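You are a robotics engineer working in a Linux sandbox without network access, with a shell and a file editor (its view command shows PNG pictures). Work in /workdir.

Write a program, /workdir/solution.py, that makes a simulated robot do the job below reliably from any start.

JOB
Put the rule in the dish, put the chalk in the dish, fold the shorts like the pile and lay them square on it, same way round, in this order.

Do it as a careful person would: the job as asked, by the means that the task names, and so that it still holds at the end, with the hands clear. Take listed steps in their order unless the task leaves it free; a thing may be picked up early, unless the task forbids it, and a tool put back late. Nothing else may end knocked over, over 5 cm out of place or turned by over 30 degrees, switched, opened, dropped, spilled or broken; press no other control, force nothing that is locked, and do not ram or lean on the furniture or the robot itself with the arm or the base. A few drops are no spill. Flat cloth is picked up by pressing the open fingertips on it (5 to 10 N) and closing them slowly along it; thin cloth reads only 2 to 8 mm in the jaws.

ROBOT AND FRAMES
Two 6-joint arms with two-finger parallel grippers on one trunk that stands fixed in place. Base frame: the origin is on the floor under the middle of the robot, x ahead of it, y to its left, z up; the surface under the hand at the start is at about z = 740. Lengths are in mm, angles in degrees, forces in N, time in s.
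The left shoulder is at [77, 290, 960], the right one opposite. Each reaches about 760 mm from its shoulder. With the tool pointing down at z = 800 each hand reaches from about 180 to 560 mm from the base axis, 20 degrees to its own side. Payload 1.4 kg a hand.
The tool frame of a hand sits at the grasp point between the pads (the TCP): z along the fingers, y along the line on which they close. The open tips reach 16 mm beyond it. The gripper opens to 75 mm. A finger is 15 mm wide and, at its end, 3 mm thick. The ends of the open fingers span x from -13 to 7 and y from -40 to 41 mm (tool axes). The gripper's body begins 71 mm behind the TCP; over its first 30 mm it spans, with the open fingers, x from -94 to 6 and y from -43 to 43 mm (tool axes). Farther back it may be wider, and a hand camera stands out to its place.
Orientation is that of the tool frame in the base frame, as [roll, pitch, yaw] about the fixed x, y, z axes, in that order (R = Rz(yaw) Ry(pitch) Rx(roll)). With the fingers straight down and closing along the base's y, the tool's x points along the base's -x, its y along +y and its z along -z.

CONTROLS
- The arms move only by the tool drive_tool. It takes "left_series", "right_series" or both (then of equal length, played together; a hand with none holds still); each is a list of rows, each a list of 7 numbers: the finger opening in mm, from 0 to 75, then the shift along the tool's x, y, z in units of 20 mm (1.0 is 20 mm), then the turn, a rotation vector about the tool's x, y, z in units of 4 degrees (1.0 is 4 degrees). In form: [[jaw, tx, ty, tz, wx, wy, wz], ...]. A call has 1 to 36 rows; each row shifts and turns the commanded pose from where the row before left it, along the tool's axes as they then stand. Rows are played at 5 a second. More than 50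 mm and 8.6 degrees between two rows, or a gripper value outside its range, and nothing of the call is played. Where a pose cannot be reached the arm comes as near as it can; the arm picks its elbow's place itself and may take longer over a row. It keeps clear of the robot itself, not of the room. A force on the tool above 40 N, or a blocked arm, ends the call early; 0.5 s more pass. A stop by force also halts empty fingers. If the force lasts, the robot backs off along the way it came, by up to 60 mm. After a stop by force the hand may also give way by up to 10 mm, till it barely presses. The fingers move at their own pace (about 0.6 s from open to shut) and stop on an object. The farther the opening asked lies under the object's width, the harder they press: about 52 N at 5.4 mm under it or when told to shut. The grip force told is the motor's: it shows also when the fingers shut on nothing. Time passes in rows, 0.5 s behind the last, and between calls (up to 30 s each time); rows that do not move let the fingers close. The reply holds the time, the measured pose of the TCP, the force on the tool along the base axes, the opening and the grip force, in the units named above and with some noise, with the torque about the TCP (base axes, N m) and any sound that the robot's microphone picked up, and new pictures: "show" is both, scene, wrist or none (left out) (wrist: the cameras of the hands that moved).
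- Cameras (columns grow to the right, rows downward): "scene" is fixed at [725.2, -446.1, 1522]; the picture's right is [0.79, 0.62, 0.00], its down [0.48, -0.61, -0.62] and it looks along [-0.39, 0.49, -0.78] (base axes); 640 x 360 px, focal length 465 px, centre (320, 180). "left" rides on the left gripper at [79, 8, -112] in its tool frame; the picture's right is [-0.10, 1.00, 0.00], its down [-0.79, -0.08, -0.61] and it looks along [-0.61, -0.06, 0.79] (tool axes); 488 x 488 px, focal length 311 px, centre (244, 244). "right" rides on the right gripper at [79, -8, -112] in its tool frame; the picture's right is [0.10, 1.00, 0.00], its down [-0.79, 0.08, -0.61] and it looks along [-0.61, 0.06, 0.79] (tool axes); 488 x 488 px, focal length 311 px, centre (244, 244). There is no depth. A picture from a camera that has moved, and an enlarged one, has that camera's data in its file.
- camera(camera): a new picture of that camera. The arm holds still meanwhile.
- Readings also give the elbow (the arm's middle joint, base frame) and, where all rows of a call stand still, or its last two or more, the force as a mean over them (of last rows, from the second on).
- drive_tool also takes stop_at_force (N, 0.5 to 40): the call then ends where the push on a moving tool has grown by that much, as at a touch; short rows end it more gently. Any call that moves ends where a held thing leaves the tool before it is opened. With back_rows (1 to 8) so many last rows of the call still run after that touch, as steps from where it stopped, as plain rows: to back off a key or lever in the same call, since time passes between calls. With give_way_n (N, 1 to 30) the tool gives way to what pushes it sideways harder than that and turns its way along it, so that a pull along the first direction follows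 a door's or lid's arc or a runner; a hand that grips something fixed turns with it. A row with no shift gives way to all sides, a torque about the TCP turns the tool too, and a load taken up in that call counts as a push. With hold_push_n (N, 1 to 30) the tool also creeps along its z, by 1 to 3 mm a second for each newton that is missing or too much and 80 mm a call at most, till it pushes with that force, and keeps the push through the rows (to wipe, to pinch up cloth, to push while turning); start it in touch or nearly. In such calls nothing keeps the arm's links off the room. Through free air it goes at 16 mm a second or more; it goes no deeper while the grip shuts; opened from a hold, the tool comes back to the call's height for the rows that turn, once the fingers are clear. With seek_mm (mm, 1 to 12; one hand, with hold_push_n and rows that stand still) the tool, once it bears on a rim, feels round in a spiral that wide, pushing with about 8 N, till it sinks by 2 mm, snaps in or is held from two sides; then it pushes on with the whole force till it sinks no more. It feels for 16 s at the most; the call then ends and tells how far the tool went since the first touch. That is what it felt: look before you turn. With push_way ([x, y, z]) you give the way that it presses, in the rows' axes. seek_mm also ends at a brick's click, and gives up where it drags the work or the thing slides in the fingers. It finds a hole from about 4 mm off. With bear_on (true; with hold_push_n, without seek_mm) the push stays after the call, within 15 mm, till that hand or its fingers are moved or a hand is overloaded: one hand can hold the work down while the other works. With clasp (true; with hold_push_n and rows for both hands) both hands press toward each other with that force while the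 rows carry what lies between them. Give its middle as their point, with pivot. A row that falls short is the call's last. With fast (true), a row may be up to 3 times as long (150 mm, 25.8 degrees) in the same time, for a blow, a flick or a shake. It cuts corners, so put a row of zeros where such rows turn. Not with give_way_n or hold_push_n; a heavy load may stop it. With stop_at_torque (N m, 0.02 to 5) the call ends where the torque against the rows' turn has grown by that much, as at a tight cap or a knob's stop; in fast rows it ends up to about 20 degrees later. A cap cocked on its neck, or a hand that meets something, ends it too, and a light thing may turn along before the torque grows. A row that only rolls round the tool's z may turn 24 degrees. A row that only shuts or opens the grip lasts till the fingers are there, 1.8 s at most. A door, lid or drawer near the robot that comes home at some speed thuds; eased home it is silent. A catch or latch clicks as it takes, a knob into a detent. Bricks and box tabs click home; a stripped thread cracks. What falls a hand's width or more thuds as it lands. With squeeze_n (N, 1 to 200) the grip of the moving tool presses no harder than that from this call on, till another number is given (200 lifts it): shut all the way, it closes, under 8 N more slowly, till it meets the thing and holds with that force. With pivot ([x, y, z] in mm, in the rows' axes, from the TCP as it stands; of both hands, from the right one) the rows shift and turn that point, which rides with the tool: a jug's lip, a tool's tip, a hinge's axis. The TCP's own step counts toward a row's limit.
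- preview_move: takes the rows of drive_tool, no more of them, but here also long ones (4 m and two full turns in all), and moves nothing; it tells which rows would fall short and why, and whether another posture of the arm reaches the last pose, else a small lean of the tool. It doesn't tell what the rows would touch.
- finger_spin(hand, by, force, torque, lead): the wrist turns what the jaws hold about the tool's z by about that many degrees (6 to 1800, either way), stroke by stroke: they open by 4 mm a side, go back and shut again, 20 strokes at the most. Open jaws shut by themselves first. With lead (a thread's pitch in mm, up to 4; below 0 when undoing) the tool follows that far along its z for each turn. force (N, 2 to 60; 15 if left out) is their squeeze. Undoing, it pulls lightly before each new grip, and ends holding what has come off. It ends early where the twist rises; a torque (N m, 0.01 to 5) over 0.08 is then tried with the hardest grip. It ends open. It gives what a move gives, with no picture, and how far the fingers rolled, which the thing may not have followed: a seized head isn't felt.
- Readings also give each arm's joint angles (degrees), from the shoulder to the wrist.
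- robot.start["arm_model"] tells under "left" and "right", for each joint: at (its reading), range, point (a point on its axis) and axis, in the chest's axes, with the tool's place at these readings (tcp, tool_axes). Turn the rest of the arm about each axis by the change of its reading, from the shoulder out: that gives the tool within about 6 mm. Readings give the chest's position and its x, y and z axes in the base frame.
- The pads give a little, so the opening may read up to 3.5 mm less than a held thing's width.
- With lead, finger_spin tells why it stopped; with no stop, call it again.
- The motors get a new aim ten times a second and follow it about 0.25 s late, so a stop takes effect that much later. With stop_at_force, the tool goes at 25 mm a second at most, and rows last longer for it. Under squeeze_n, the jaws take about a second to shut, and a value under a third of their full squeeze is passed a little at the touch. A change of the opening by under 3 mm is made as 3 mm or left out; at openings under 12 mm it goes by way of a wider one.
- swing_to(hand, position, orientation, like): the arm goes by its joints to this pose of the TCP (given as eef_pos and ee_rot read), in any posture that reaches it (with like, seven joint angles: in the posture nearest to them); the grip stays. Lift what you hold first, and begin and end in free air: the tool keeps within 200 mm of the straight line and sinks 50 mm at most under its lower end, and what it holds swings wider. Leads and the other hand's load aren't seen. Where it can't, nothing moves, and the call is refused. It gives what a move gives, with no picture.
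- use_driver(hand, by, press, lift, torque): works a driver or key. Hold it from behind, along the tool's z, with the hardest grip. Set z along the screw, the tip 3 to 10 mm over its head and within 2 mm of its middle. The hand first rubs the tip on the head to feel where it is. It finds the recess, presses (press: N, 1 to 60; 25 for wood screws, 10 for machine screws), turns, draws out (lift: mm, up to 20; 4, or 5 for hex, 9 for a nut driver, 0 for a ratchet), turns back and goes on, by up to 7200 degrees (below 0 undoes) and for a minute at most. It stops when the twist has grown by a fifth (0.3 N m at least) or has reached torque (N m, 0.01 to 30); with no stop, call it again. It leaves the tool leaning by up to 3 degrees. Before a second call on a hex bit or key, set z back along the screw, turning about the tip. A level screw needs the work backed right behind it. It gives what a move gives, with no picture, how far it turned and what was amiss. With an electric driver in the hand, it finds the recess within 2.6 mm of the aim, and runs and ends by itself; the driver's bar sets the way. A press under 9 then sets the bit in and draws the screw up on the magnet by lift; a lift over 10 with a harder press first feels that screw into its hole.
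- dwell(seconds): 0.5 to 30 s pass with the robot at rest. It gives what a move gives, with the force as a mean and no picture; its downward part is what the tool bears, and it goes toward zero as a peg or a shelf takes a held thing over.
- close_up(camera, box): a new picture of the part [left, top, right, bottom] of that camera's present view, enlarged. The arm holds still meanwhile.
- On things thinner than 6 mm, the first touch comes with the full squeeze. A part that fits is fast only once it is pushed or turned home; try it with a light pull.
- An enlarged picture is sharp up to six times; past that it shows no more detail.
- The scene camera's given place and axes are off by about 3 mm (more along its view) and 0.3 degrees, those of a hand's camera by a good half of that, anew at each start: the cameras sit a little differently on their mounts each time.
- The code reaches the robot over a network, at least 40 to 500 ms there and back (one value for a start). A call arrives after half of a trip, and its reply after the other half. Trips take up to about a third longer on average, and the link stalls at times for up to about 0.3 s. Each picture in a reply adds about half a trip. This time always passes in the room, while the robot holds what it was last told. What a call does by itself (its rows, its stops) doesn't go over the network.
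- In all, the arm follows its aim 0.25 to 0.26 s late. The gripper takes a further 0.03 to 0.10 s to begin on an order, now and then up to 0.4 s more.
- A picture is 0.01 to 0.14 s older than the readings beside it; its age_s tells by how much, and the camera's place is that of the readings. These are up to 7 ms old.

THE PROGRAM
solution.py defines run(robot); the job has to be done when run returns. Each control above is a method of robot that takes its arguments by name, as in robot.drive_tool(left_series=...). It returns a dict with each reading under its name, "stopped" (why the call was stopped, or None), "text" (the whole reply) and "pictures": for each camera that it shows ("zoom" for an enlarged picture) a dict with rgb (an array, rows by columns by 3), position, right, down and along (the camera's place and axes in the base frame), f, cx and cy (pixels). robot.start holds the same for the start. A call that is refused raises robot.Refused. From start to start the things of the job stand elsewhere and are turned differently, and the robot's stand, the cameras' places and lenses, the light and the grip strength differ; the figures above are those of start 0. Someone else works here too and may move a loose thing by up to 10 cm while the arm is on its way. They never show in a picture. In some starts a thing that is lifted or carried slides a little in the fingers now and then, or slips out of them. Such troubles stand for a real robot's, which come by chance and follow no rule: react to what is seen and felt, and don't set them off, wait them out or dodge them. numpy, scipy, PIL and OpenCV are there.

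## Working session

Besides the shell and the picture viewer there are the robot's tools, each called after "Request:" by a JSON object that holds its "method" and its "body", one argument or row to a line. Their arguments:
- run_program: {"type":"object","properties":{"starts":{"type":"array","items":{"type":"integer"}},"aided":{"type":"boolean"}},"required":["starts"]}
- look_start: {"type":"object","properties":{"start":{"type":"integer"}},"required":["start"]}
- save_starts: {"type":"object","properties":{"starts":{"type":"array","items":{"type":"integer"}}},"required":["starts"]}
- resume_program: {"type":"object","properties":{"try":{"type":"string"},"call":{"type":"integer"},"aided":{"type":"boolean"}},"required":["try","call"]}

Start 0 reads:
clock: 0.0
left_eef_pos: [307.6, 130.4, 953.1]
left_ee_rot: [-179.4, 0.1, 179.5]
left_ft_force: [0.1, 0.8, -0.1]
left_moment: [-0.01, -0.01, -0.03]
left_gripper_width: 74.9
left_grasp_force: 0.0
left_joint angles: [30.0, 14.2, 0.0, 94.7, 70.7, 89.6, 29.5]
left_elbow: [133.2, 257.9, 1215.9]
right_eef_pos: [261.8, -76.8, 993.6]
right_ee_rot: [179.4, 0.1, -179.5]
right_ft_force: [-1.3, -0.7, -0.2]
right_moment: [0.01, -0.01, -0.03]
right_gripper_width: 74.9
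right_grasp_force: 0.0
right_joint angles: [42.1, 12.9, 0.0, 87.1, 79.6, 89.6, 41.6]
right_elbow: [117.8, -246.9, 1217.1]
chest position: [0.1, -0.1, 959.9]
chest axes: [[1.0, -0.0004, 0.0], [0.0004, 1.0, 0.0], [0.0, 0.0, 1.0]]
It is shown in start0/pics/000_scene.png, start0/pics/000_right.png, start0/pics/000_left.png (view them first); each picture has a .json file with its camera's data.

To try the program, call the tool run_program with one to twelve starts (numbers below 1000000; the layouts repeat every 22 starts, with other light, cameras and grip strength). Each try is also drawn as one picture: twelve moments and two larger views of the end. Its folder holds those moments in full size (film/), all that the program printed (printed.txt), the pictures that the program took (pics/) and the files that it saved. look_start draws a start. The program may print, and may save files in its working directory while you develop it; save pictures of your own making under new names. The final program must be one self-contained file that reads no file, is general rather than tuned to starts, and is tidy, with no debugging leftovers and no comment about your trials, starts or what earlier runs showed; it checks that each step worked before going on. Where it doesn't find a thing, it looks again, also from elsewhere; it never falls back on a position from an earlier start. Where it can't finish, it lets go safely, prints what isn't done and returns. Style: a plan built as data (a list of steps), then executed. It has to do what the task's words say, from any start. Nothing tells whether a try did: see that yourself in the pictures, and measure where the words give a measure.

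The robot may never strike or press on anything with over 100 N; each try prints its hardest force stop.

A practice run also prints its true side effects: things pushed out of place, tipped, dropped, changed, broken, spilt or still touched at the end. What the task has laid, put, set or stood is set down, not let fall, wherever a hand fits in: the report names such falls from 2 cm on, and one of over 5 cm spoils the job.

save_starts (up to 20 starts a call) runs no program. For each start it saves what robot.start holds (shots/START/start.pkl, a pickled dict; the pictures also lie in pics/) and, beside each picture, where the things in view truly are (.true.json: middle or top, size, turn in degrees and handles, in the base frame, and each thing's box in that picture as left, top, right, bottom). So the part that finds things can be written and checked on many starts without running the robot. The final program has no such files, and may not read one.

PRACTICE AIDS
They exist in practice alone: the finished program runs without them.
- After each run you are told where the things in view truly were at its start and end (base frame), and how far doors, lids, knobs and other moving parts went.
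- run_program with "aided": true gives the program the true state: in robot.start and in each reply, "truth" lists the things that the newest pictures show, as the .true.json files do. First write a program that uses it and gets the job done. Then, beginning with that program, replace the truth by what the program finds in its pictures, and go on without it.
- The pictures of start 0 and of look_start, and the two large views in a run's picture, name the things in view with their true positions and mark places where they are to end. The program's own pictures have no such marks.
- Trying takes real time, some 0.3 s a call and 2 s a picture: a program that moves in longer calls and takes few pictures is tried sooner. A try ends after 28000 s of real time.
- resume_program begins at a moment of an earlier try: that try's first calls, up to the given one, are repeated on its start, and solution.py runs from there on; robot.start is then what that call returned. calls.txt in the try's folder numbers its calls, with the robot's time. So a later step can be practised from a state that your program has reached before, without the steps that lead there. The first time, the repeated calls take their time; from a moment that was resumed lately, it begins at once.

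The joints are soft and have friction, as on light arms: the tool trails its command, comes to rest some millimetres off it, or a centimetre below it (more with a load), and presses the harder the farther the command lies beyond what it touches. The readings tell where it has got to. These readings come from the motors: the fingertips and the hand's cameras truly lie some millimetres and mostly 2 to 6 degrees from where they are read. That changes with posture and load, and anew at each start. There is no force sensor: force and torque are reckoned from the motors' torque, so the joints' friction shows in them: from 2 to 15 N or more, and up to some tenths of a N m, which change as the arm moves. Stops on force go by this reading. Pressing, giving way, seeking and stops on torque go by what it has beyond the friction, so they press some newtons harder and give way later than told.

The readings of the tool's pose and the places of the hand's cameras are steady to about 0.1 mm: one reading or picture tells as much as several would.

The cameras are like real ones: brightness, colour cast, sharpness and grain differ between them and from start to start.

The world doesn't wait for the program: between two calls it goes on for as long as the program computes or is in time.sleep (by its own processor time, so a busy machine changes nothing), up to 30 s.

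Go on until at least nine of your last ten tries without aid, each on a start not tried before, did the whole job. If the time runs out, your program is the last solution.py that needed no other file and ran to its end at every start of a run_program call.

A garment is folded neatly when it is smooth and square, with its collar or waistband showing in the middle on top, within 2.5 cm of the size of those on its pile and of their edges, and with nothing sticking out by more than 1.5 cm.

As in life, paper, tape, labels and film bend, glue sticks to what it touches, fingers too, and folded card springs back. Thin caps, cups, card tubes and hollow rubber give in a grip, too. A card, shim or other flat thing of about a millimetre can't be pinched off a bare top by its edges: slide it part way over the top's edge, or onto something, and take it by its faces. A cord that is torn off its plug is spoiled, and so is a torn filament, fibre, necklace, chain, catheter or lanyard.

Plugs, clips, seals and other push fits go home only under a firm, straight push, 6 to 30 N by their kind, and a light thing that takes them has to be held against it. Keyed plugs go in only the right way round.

```bash
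cd /workdir; ls -laR . | head -50; nproc; free -g; python3 -c "import numpy, scipy, cv2, PIL; print(numpy.__version__, scipy.__version__, cv2.__version__, PIL.__version__)"; python3 --version; for f in start0/pics/*.json; do echo $f; cat $f; echo; done
```

```text
.:
total 16
drwxr-xr-x  4 agent agent 4096 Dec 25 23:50 .
drwxr-xr-x 22 root  root  4096 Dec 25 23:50 ..
drwxr-xr-x  2 agent agent 4096 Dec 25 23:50 pics
drwxr-xr-x  3 agent agent 4096 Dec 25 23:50 start0

./pics:
total 8
drwxr-xr-x 2 agent agent 4096 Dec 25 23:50 .
drwxr-xr-x 4 agent agent 4096 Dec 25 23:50 ..

./start0:
total 12
drwxr-xr-x 3 agent agent 4096 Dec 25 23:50 .
drwxr-xr-x 4 agent agent 4096 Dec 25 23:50 ..
drwxr-xr-x 2 agent agent 4096 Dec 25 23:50 pics

./start0/pics:
total 952
drwxr-xr-x 2 agent agent   4096 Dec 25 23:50 .
drwxr-xr-x 3 agent agent   4096 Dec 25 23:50 ..
-rw-r--r-- 1 agent agent    198 Jan  1  1970 000_left.json
-rw-r--r-- 1 agent agent 284367 Jan  1  1970 000_left.png
-rw-r--r-- 1 agent agent    194 Jan  1  1970 000_right.json
-rw-r--r-- 1 agent agent 283553 Jan  1  1970 000_right.png
-rw-r--r-- 1 agent agent    196 Jan  1  1970 000_scene.json
-rw-r--r-- 1 agent agent 380174 Jan  1  1970 000_scene.png
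2
               total        used        free      shared  buff/cache   available
Mem:               3           0           3           0           0           3
Swap:              0           0           0
2.3.5 1.16.1 4.12.0 12.3.0
Python 3.13.15
start0/pics/000_left.json
{"position": [228.8, 140.2, 1064.9], "right": [0.1058, 0.9943, -0.0099], "down": [0.7845, -0.0773, 0.6153], "along": [0.6111, -0.0729, -0.7882], "f": 310.6, "cx": 244.0, "cy": 244.0, "age_s": 0.042}
start0/pics/000_right.json
{"position": [182.6, -86.4, 1105.9], "right": [-0.1075, 0.9942, 0.0095], "down": [0.7851, 0.079, 0.6143], "along": [0.6101, 0.0735, -0.789], "f": 310.6, "cx": 244.0, "cy": 244.0, "age_s": 0.024}
start0/pics/000_scene.json
{"position": [725.2, -446.1, 1522.0], "right": [0.7864, 0.6177, 0.0], "down": [0.4829, -0.6147, -0.6236], "along": [-0.3852, 0.4904, -0.7817], "f": 464.7, "cx": 320.0, "cy": 180.0, "age_s": 0.077}
```

View /workdir/start0/pics/000_scene.png

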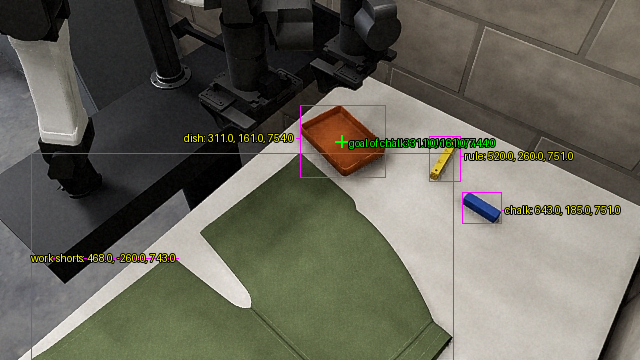

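View /workdir/start0/pics/000_right.png

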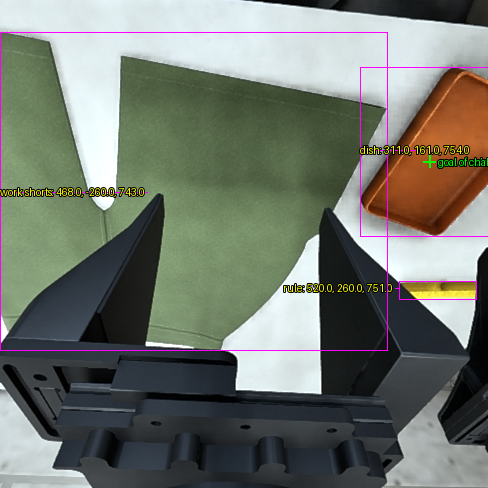

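View /workdir/start0/pics/000_left.png

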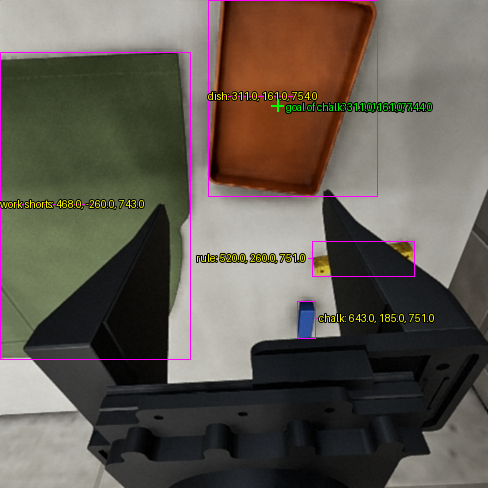

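Request:
{"method": "save_starts", "body": {
  "starts": [0,1,2,3,4,5,6,7,8,9,10,11,12,13,14,15,16,17,18,19]
}}

```text
shots/0: start.pkl, pics/000_scene.true.json, pics/000_right.true.json, pics/000_left.true.json
shots/1: start.pkl, pics/000_scene.true.json, pics/000_right.true.json, pics/000_left.true.json
shots/2: start.pkl, pics/000_scene.true.json, pics/000_right.true.json, pics/000_left.true.json
shots/3: start.pkl, pics/000_scene.true.json, pics/000_right.true.json, pics/000_left.true.json
shots/4: start.pkl, pics/000_scene.true.json, pics/000_right.true.json, pics/000_left.true.json
shots/5: start.pkl, pics/000_scene.true.json, pics/000_right.true.json, pics/000_left.true.json
shots/6: start.pkl, pics/000_scene.true.json, pics/000_right.true.json, pics/000_left.true.json
shots/7: start.pkl, pics/000_scene.true.json, pics/000_right.true.json, pics/000_left.true.json
shots/8: start.pkl, pics/000_scene.true.json, pics/000_right.true.json, pics/000_left.true.json
shots/9: start.pkl, pics/000_scene.true.json, pics/000_right.true.json, pics/000_left.true.json
shots/10: start.pkl, pics/000_scene.true.json, pics/000_right.true.json, pics/000_left.true.json
shots/11: start.pkl, pics/000_scene.true.json, pics/000_right.true.json, pics/000_left.true.json
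shots/12: start.pkl, pics/000_scene.true.json, pics/000_right.true.json, pics/000_left.true.json
shots/13: start.pkl, pics/000_scene.true.json, pics/000_right.true.json, pics/000_left.true.json
shots/14: start.pkl, pics/000_scene.true.json, pics/000_right.true.json, pics/000_left.true.json
shots/15: start.pkl, pics/000_scene.true.json, pics/000_right.true.json, pics/000_left.true.json
shots/16: start.pkl, pics/000_scene.true.json, pics/000_right.true.json, pics/000_left.true.json
shots/17: start.pkl, pics/000_scene.true.json, pics/000_right.true.json, pics/000_left.true.json
shots/18: start.pkl, pics/000_scene.true.json, pics/000_right.true.json, pics/000_left.true.json
shots/19: start.pkl, pics/000_scene.true.json, pics/000_right.true.json, pics/000_left.true.json
```

Request:
{"method": "save_starts", "body": {
  "starts": [20,21]
}}

```text
shots/20: start.pkl, pics/000_scene.true.json, pics/000_right.true.json, pics/000_left.true.json
shots/21: start.pkl, pics/000_scene.true.json, pics/000_right.true.json, pics/000_left.true.json
```

Request:
{"method": "look_start", "body": {
  "start": 1
}}

```text
clock: 0.0
left_eef_pos: [252.9, 463.5, 998.3]
left_ee_rot: [179.7, -0.6, -179.4]
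left_ft_force: [0.2, 0.3, 0.0]
left_moment: [-0.01, 0.01, -0.02]
left_gripper_width: 75.1
left_grasp_force: 0.0
left_joint angles: [-34.4, 3.8, 0.0, 96.5, 79.9, 90.6, -33.8]
left_elbow: [90.8, 321.0, 1223.1]
right_eef_pos: [317.2, -109.5, 953.3]
right_ee_rot: [179.9, 0.5, -179.5]
right_ft_force: [-0.5, -1.3, -0.3]
right_moment: [0.02, -0.02, 0.01]
right_gripper_width: 75.1
right_grasp_force: 0.0
right_joint angles: [32.5, 18.3, 0.0, 89.3, 71.9, 90.2, 32.0]
right_elbow: [146.9, -245.2, 1211.0]
chest position: [0.1, 0.1, 959.9]
chest axes: [[1.0, -0.0004, 0.0], [0.0004, 1.0, 0.0], [0.0, 0.0, 1.0]]
pictures: runs/003_start1/pics/000_scene.png, runs/003_start1/pics/000_right.png, runs/003_start1/pics/000_left.png
```

```bash
cd /workdir; ls shots/0 shots/0/pics; cat shots/0/pics/*.true.json; echo; cat shots/1/pics/*.true.json; python3 -c "
import pickle,pprint
d=pickle.load(open('shots/0/start.pkl','rb'))
for k,v in d.items():
    if k=='pictures':
        for c,p in v.items(): print(c,{a:(b if a!='rgb' else b.shape) for a,b in p.items()})
    else: print(k); pprint.pprint(v,width=200)
"
mkdir -p view; python3 -c "
from PIL import Image, ImageDraw
for part in range(2):
    W=Image.new('RGB',(640*3,360*4))
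    for i in range(12):
        s=part*12+i
        if s>21: break
        im=Image.open(f'shots/{s}/pics/000_scene.png').convert('RGB'); ImageDraw.Draw(im).text((5,5),str(s),fill=(255,0,0))
        W.paste(im,((i%3)*640,(i//3)*360))
    W.save(f'view/scenes{part}.png')
"
```

```text
shots/0:
pics
start.pkl

shots/0/pics:
000_left.json
000_left.png
000_left.true.json
000_right.json
000_right.png
000_right.true.json
000_scene.json
000_scene.png
000_scene.true.json
{"time_s": 0.0, "things": [{"name": "rule", "centre": [520.0, 260.0, 751.0], "size": [125.0, 16.0, 22.0], "yaw": 97.0, "tilt": 0, "foot_top_z": [740.0, 762.0], "box": [312, 241, 414, 276]}, {"name": "crew dish", "top": [311.0, 161.0, 744.0], "size": [114.0, 164.0], "yaw": -105.0}, {"name": "chalk", "centre": [643.0, 185.0, 751.0], "size": [75.0, 22.0, 22.0], "yaw": -4.0, "tilt": 0, "foot_top_z": [740.0, 762.0], "box": [297, 301, 315, 338]}, {"name": "work shorts", "centre": [468.0, -260.0, 743.0], "corners": [[691.0, -479.0, 747.0], [725.0, -87.0, 751.0], [259.0, 77.0, 746.0], [203.0, -555.0, 746.0]], "top_z": 758.0, "own_corners": [[259.0, 77.0, 746.0], [203.0, -555.0, 746.0], [691.0, -479.0, 747.0], [725.0, -87.0, 751.0]], "lies_open": 1.0, "neck": [709.0, -281.0, 742.0], "box": [0, 52, 190, 359]}, {"name": "dish", "centre": [311.0, 161.0, 754.0], "size": [120.0, 170.0, 28.0], "yaw": -105.0, "tilt": 0, "foot_top_z": [740.0, 768.0], "box": [208, 0, 377, 196]}]}{"time_s": 0.0, "things": [{"name": "rule", "centre": [520.0, 260.0, 751.0], "size": [125.0, 16.0, 22.0], "yaw": 97.0, "tilt": 0, "foot_top_z": [740.0, 762.0], "box": [399, 281, 476, 299]}, {"name": "crew dish", "top": [311.0, 161.0, 744.0], "size": [114.0, 164.0], "yaw": -105.0}, {"name": "chalk", "centre": [643.0, 185.0, 751.0], "size": [75.0, 22.0, 22.0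], "yaw": -4.0, "tilt": 0, "foot_top_z": [740.0, 762.0]}, {"name": "work shorts", "centre": [468.0, -260.0, 743.0], "corners": [[691.0, -479.0, 747.0], [725.0, -87.0, 751.0], [259.0, 77.0, 746.0], [203.0, -555.0, 746.0]], "top_z": 758.0, "own_corners": [[259.0, 77.0, 746.0], [203.0, -555.0, 746.0], [691.0, -479.0, 747.0], [725.0, -87.0, 751.0]], "lies_open": 1.0, "neck": [709.0, -281.0, 742.0], "box": [0, 32, 387, 350]}, {"name": "dish", "centre": [311.0, 161.0, 754.0], "size": [120.0, 170.0, 28.0], "yaw": -105.0, "tilt": 0, "foot_top_z": [740.0, 768.0], "box": [360, 67, 488, 236]}]}{"time_s": 0.0, "things": [{"name": "rule", "centre": [520.0, 260.0, 751.0], "size": [125.0, 16.0, 22.0], "yaw": 97.0, "tilt": 0, "foot_top_z": [740.0, 762.0], "box": [429, 136, 460, 181]}, {"name": "crew dish", "top": [311.0, 161.0, 744.0], "size": [114.0, 164.0], "yaw": -105.0}, {"name": "chalk", "centre": [643.0, 185.0, 751.0], "size": [75.0, 22.0, 22.0], "yaw": -4.0, "tilt": 0, "foot_top_z": [740.0, 762.0], "box": [462, 192, 501, 223]}, {"name": "work shorts", "centre": [468.0, -260.0, 743.0], "corners": [[691.0, -479.0, 747.0], [725.0, -87.0, 751.0], [259.0, 77.0, 746.0], [203.0, -555.0, 746.0]], "top_z": 758.0, "own_corners": [[259.0, 77.0, 746.0], [203.0, -555.0, 746.0], [691.0, -479.0, 747.0], [725.0, -87.0, 751.0]], "lies_open": 1.0, "neck": [709.0, -281.0, 742.0], "box": [31, 153, 453, 360]}, {"name": "dish", "centre": [311.0, 161.0, 754.0], "size": [120.0, 170.0, 28.0], "yaw": -105.0, "tilt": 0, "foot_top_z": [740.0, 768.0], "box": [300, 105, 385, 177]}]}
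{"time_s": 0.0, "things": [{"name": "rule", "centre": [445.0, 168.0, 751.0], "size": [125.0, 16.0, 22.0], "yaw": -75.0, "tilt": 0, "foot_top_z": [740.0, 762.0], "box": [26, 241, 108, 279]}, {"name": "crew dish", "top": [302.0, 200.0, 744.0], "size": [114.0, 164.0], "yaw": -68.0}, {"name": "chalk", "centre": [596.0, 211.0, 751.0], "size": [75.0, 22.0, 22.0], "yaw": 155.0, "tilt": 0, "foot_top_z": [740.0, 762.0]}, {"name": "work shorts", "centre": [468.0, -260.0, 743.0], "corners": [[691.0, -479.0, 747.0], [725.0, -87.0, 751.0], [259.0, 77.0, 746.0], [203.0, -555.0, 746.0]], "top_z": 758.0, "own_corners": [[259.0, 77.0, 746.0], [203.0, -555.0, 746.0], [691.0, -479.0, 747.0], [725.0, -87.0, 751.0]], "lies_open": 1.0, "neck": [709.0, -281.0, 742.0], "box": [0, 315, 4, 376]}, {"name": "dish", "centre": [302.0, 200.0, 754.0], "size": [120.0, 170.0, 28.0], "yaw": -68.0, "tilt": 0, "foot_top_z": [740.0, 768.0], "box": [0, 76, 126, 242]}]}{"time_s": 0.0, "things": [{"name": "rule", "centre": [445.0, 168.0, 751.0], "size": [125.0, 16.0, 22.0], "yaw": -75.0, "tilt": 0, "foot_top_z": [740.0, 762.0], "box": [404, 230, 488, 258]}, {"name": "crew dish", "top": [302.0, 200.0, 744.0], "size": [114.0, 164.0], "yaw": -68.0}, {"name": "chalk", "centre": [596.0, 211.0, 751.0], "size": [75.0, 22.0, 22.0], "yaw": 155.0, "tilt": 0, "foot_top_z": [740.0, 762.0], "box": [431, 302, 462, 326]}, {"name": "work shorts", "centre": [468.0, -260.0, 743.0], "corners": [[691.0, -479.0, 747.0], [725.0, -87.0, 751.0], [259.0, 77.0, 746.0], [203.0, -555.0, 746.0]], "top_z": 758.0, "own_corners": [[259.0, 77.0, 746.0], [203.0, -555.0, 746.0], [691.0, -479.0, 747.0], [725.0, -87.0, 751.0]], "lies_open": 1.0, "neck": [709.0, -281.0, 742.0], "box": [0, 0, 476, 350]}, {"name": "dish", "centre": [302.0, 200.0, 754.0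], "size": [120.0, 170.0, 28.0], "yaw": -68.0, "tilt": 0, "foot_top_z": [740.0, 768.0]}]}{"time_s": 0.0, "things": [{"name": "rule", "centre": [445.0, 168.0, 751.0], "size": [125.0, 16.0, 22.0], "yaw": -75.0, "tilt": 0, "foot_top_z": [740.0, 762.0], "box": [389, 159, 403, 199]}, {"name": "crew dish", "top": [302.0, 200.0, 744.0], "size": [114.0, 164.0], "yaw": -68.0}, {"name": "chalk", "centre": [596.0, 211.0, 751.0], "size": [75.0, 22.0, 22.0], "yaw": 155.0, "tilt": 0, "foot_top_z": [740.0, 762.0], "box": [450, 176, 483, 203]}, {"name": "work shorts", "centre": [468.0, -260.0, 743.0], "corners": [[691.0, -479.0, 747.0], [725.0, -87.0, 751.0], [259.0, 77.0, 746.0], [203.0, -555.0, 746.0]], "top_z": 758.0, "own_corners": [[259.0, 77.0, 746.0], [203.0, -555.0, 746.0], [691.0, -479.0, 747.0], [725.0, -87.0, 751.0]], "lies_open": 1.0, "neck": [709.0, -281.0, 742.0], "box": [78, 175, 496, 360]}, {"name": "dish", "centre": [302.0, 200.0, 754.0], "size": [120.0, 170.0, 28.0], "yaw": -68.0, "tilt": 0, "foot_top_z": [740.0, 768.0], "box": [312, 134, 383, 173]}]}stopped
None
text
('clock: 0.0\n'
 'left_eef_pos: [307.6, 130.4, 953.1]\n'
 'left_ee_rot: [-179.4, 0.1, 179.5]\n'
 'left_ft_force: [0.1, 0.8, -0.1]\n'
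 'left_moment: [-0.01, -0.01, -0.03]\n'
 'left_gripper_width: 74.9\n'
 'left_grasp_force: 0.0\n'
 'left_joint angles: [30.0, 14.2, 0.0, 94.7, 70.7, 89.6, 29.5]\n'
 'left_elbow: [133.2, 257.9, 1215.9]\n'
 'right_eef_pos: [261.8, -76.8, 993.6]\n'
 'right_ee_rot: [179.4, 0.1, -179.5]\n'
 'right_ft_force: [-1.3, -0.7, -0.2]\n'
 'right_moment: [0.01, -0.01, -0.03]\n'
 'right_gripper_width: 74.9\n'
 'right_grasp_force: 0.0\n'
 'right_joint angles: [42.1, 12.9, 0.0, 87.1, 79.6, 89.6, 41.6]\n'
 'right_elbow: [117.8, -246.9, 1217.1]\n'
 'chest position: [0.1, -0.1, 959.9]\n'
 'chest axes: [[1.0, -0.0004, 0.0], [0.0004, 1.0, 0.0], [0.0, 0.0, 1.0]]')
clock
0.0
left_eef_pos
[307.6, 130.4, 953.1]
left_ee_rot
[-179.4, 0.1, 179.5]
left_ft_force
[0.1, 0.8, -0.1]
left_moment
[-0.01, -0.01, -0.03]
left_gripper_width
74.9
left_grasp_force
0.0
left_joint angles
[30.0, 14.2, 0.0, 94.7, 70.7, 89.6, 29.5]
left_elbow
[133.2, 257.9, 1215.9]
right_eef_pos
[261.8, -76.8, 993.6]
right_ee_rot
[179.4, 0.1, -179.5]
right_ft_force
[-1.3, -0.7, -0.2]
right_moment
[0.01, -0.01, -0.03]
right_gripper_width
74.9
right_grasp_force
0.0
right_joint angles
[42.1, 12.9, 0.0, 87.1, 79.6, 89.6, 41.6]
right_elbow
[117.8, -246.9, 1217.1]
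chest position
[0.1, -0.1, 959.9]
chest axes
[[1.0, -0.0004, 0.0], [0.0004, 1.0, 0.0], [0.0, 0.0, 1.0]]
scene {'position': array([ 725.2, -446.1, 1522. ]), 'right': array([0.7864, 0.6177, 0.    ]), 'down': array([ 0.4829, -0.6147, -0.6236]), 'along': array([-0.3852,  0.4904, -0.7817]), 'f': 464.7, 'cx': 320.0, 'cy': 180.0, 'age_s': 0.077, 'rgb': (360, 640, 3)}
right {'position': array([ 182.6,  -86.4, 1105.9]), 'right': array([-0.1075,  0.9942,  0.0095]), 'down': array([0.7851, 0.079 , 0.6143]), 'along': array([ 0.6101,  0.0735, -0.789 ]), 'f': 310.6, 'cx': 244.0, 'cy': 244.0, 'age_s': 0.024, 'rgb': (488, 488, 3)}
left {'position': array([ 228.8,  140.2, 1064.9]), 'right': array([ 0.1058,  0.9943, -0.0099]), 'down': array([ 0.7845, -0.0773,  0.6153]), 'along': array([ 0.6111, -0.0729, -0.7882]), 'f': 310.6, 'cx': 244.0, 'cy': 244.0, 'age_s': 0.042, 'rgb': (488, 488, 3)}
arm_model
{'left': {'at': [30.02, 14.18, 0.0, 94.7, 70.72, 89.57, 29.5],
          'axis': [[0.0, 0.0, -1.0], [0.5004, 0.8658, 0.0], [0.0, 0.0, 0.0], [0.5004, 0.8658, 0.0], [0.5004, 0.8658, 0.0], [0.8658, -0.5004, 0.0069], [-0.0022, 0.01, 0.9999]],
          'point': [[60.0, 300.0, -40.9], [77.3, 290.0, 0.0], [77.3, 290.0, 0.0], [133.3, 257.6, 256.0], [350.8, 131.9, 233.4], [385.5, 111.9, 159.7], [351.4, 131.3, 124.1]],
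          'range': [[-148.0, 173.0], [-88.0, 118.0], [0.0, 0.0], [2.0, 175.0], [-88.0, 88.0], [2.0, 178.0], [-118.0, 118.0]],
          'slides': [False, False, False, False, False, False, False],
          'tcp': [307.7, 130.4, -7.0],
          'tool_axes': [[-1.0, 0.0091, -0.0023], [0.0091, 0.9999, -0.01], [0.0022, -0.01, -0.9999]]},
 'right': {'at': [42.12, 12.87, 0.0, 87.11, 79.58, 89.61, 41.58],
           'axis': [[0.0, 0.0, 1.0], [-0.6706, 0.7418, 0.0], [0.0, 0.0, 0.0], [-0.6706, 0.7418, 0.0], [-0.6706, 0.7418, 0.0], [-0.7418, -0.6706, -0.0077], [0.0012, 0.0102, -0.9999]],
           'point': [[60.0, -300.0, -40.9], [74.8, -286.6, 0.0], [74.8, -286.6, 0.0], [118.4, -247.1, 257.4], [305.1, -78.3, 274.0], [334.9, -51.5, 200.3], [305.6, -77.6, 164.7]],
           'range': [[-148.0, 173.0], [-88.0, 118.0], [0.0, 0.0], [2.0, 175.0], [-88.0, 88.0], [2.0, 178.0], [-118.0, 118.0]],
           'slides': [False, False, False, False, False, False, False],
           'tcp': [261.8, -76.7, 33.7],
           'tool_axes': [[-1.0, -0.0094, -0.0013], [-0.0094, 0.9999, 0.0102], [0.0012, 0.0102, -0.9999]]}}
```

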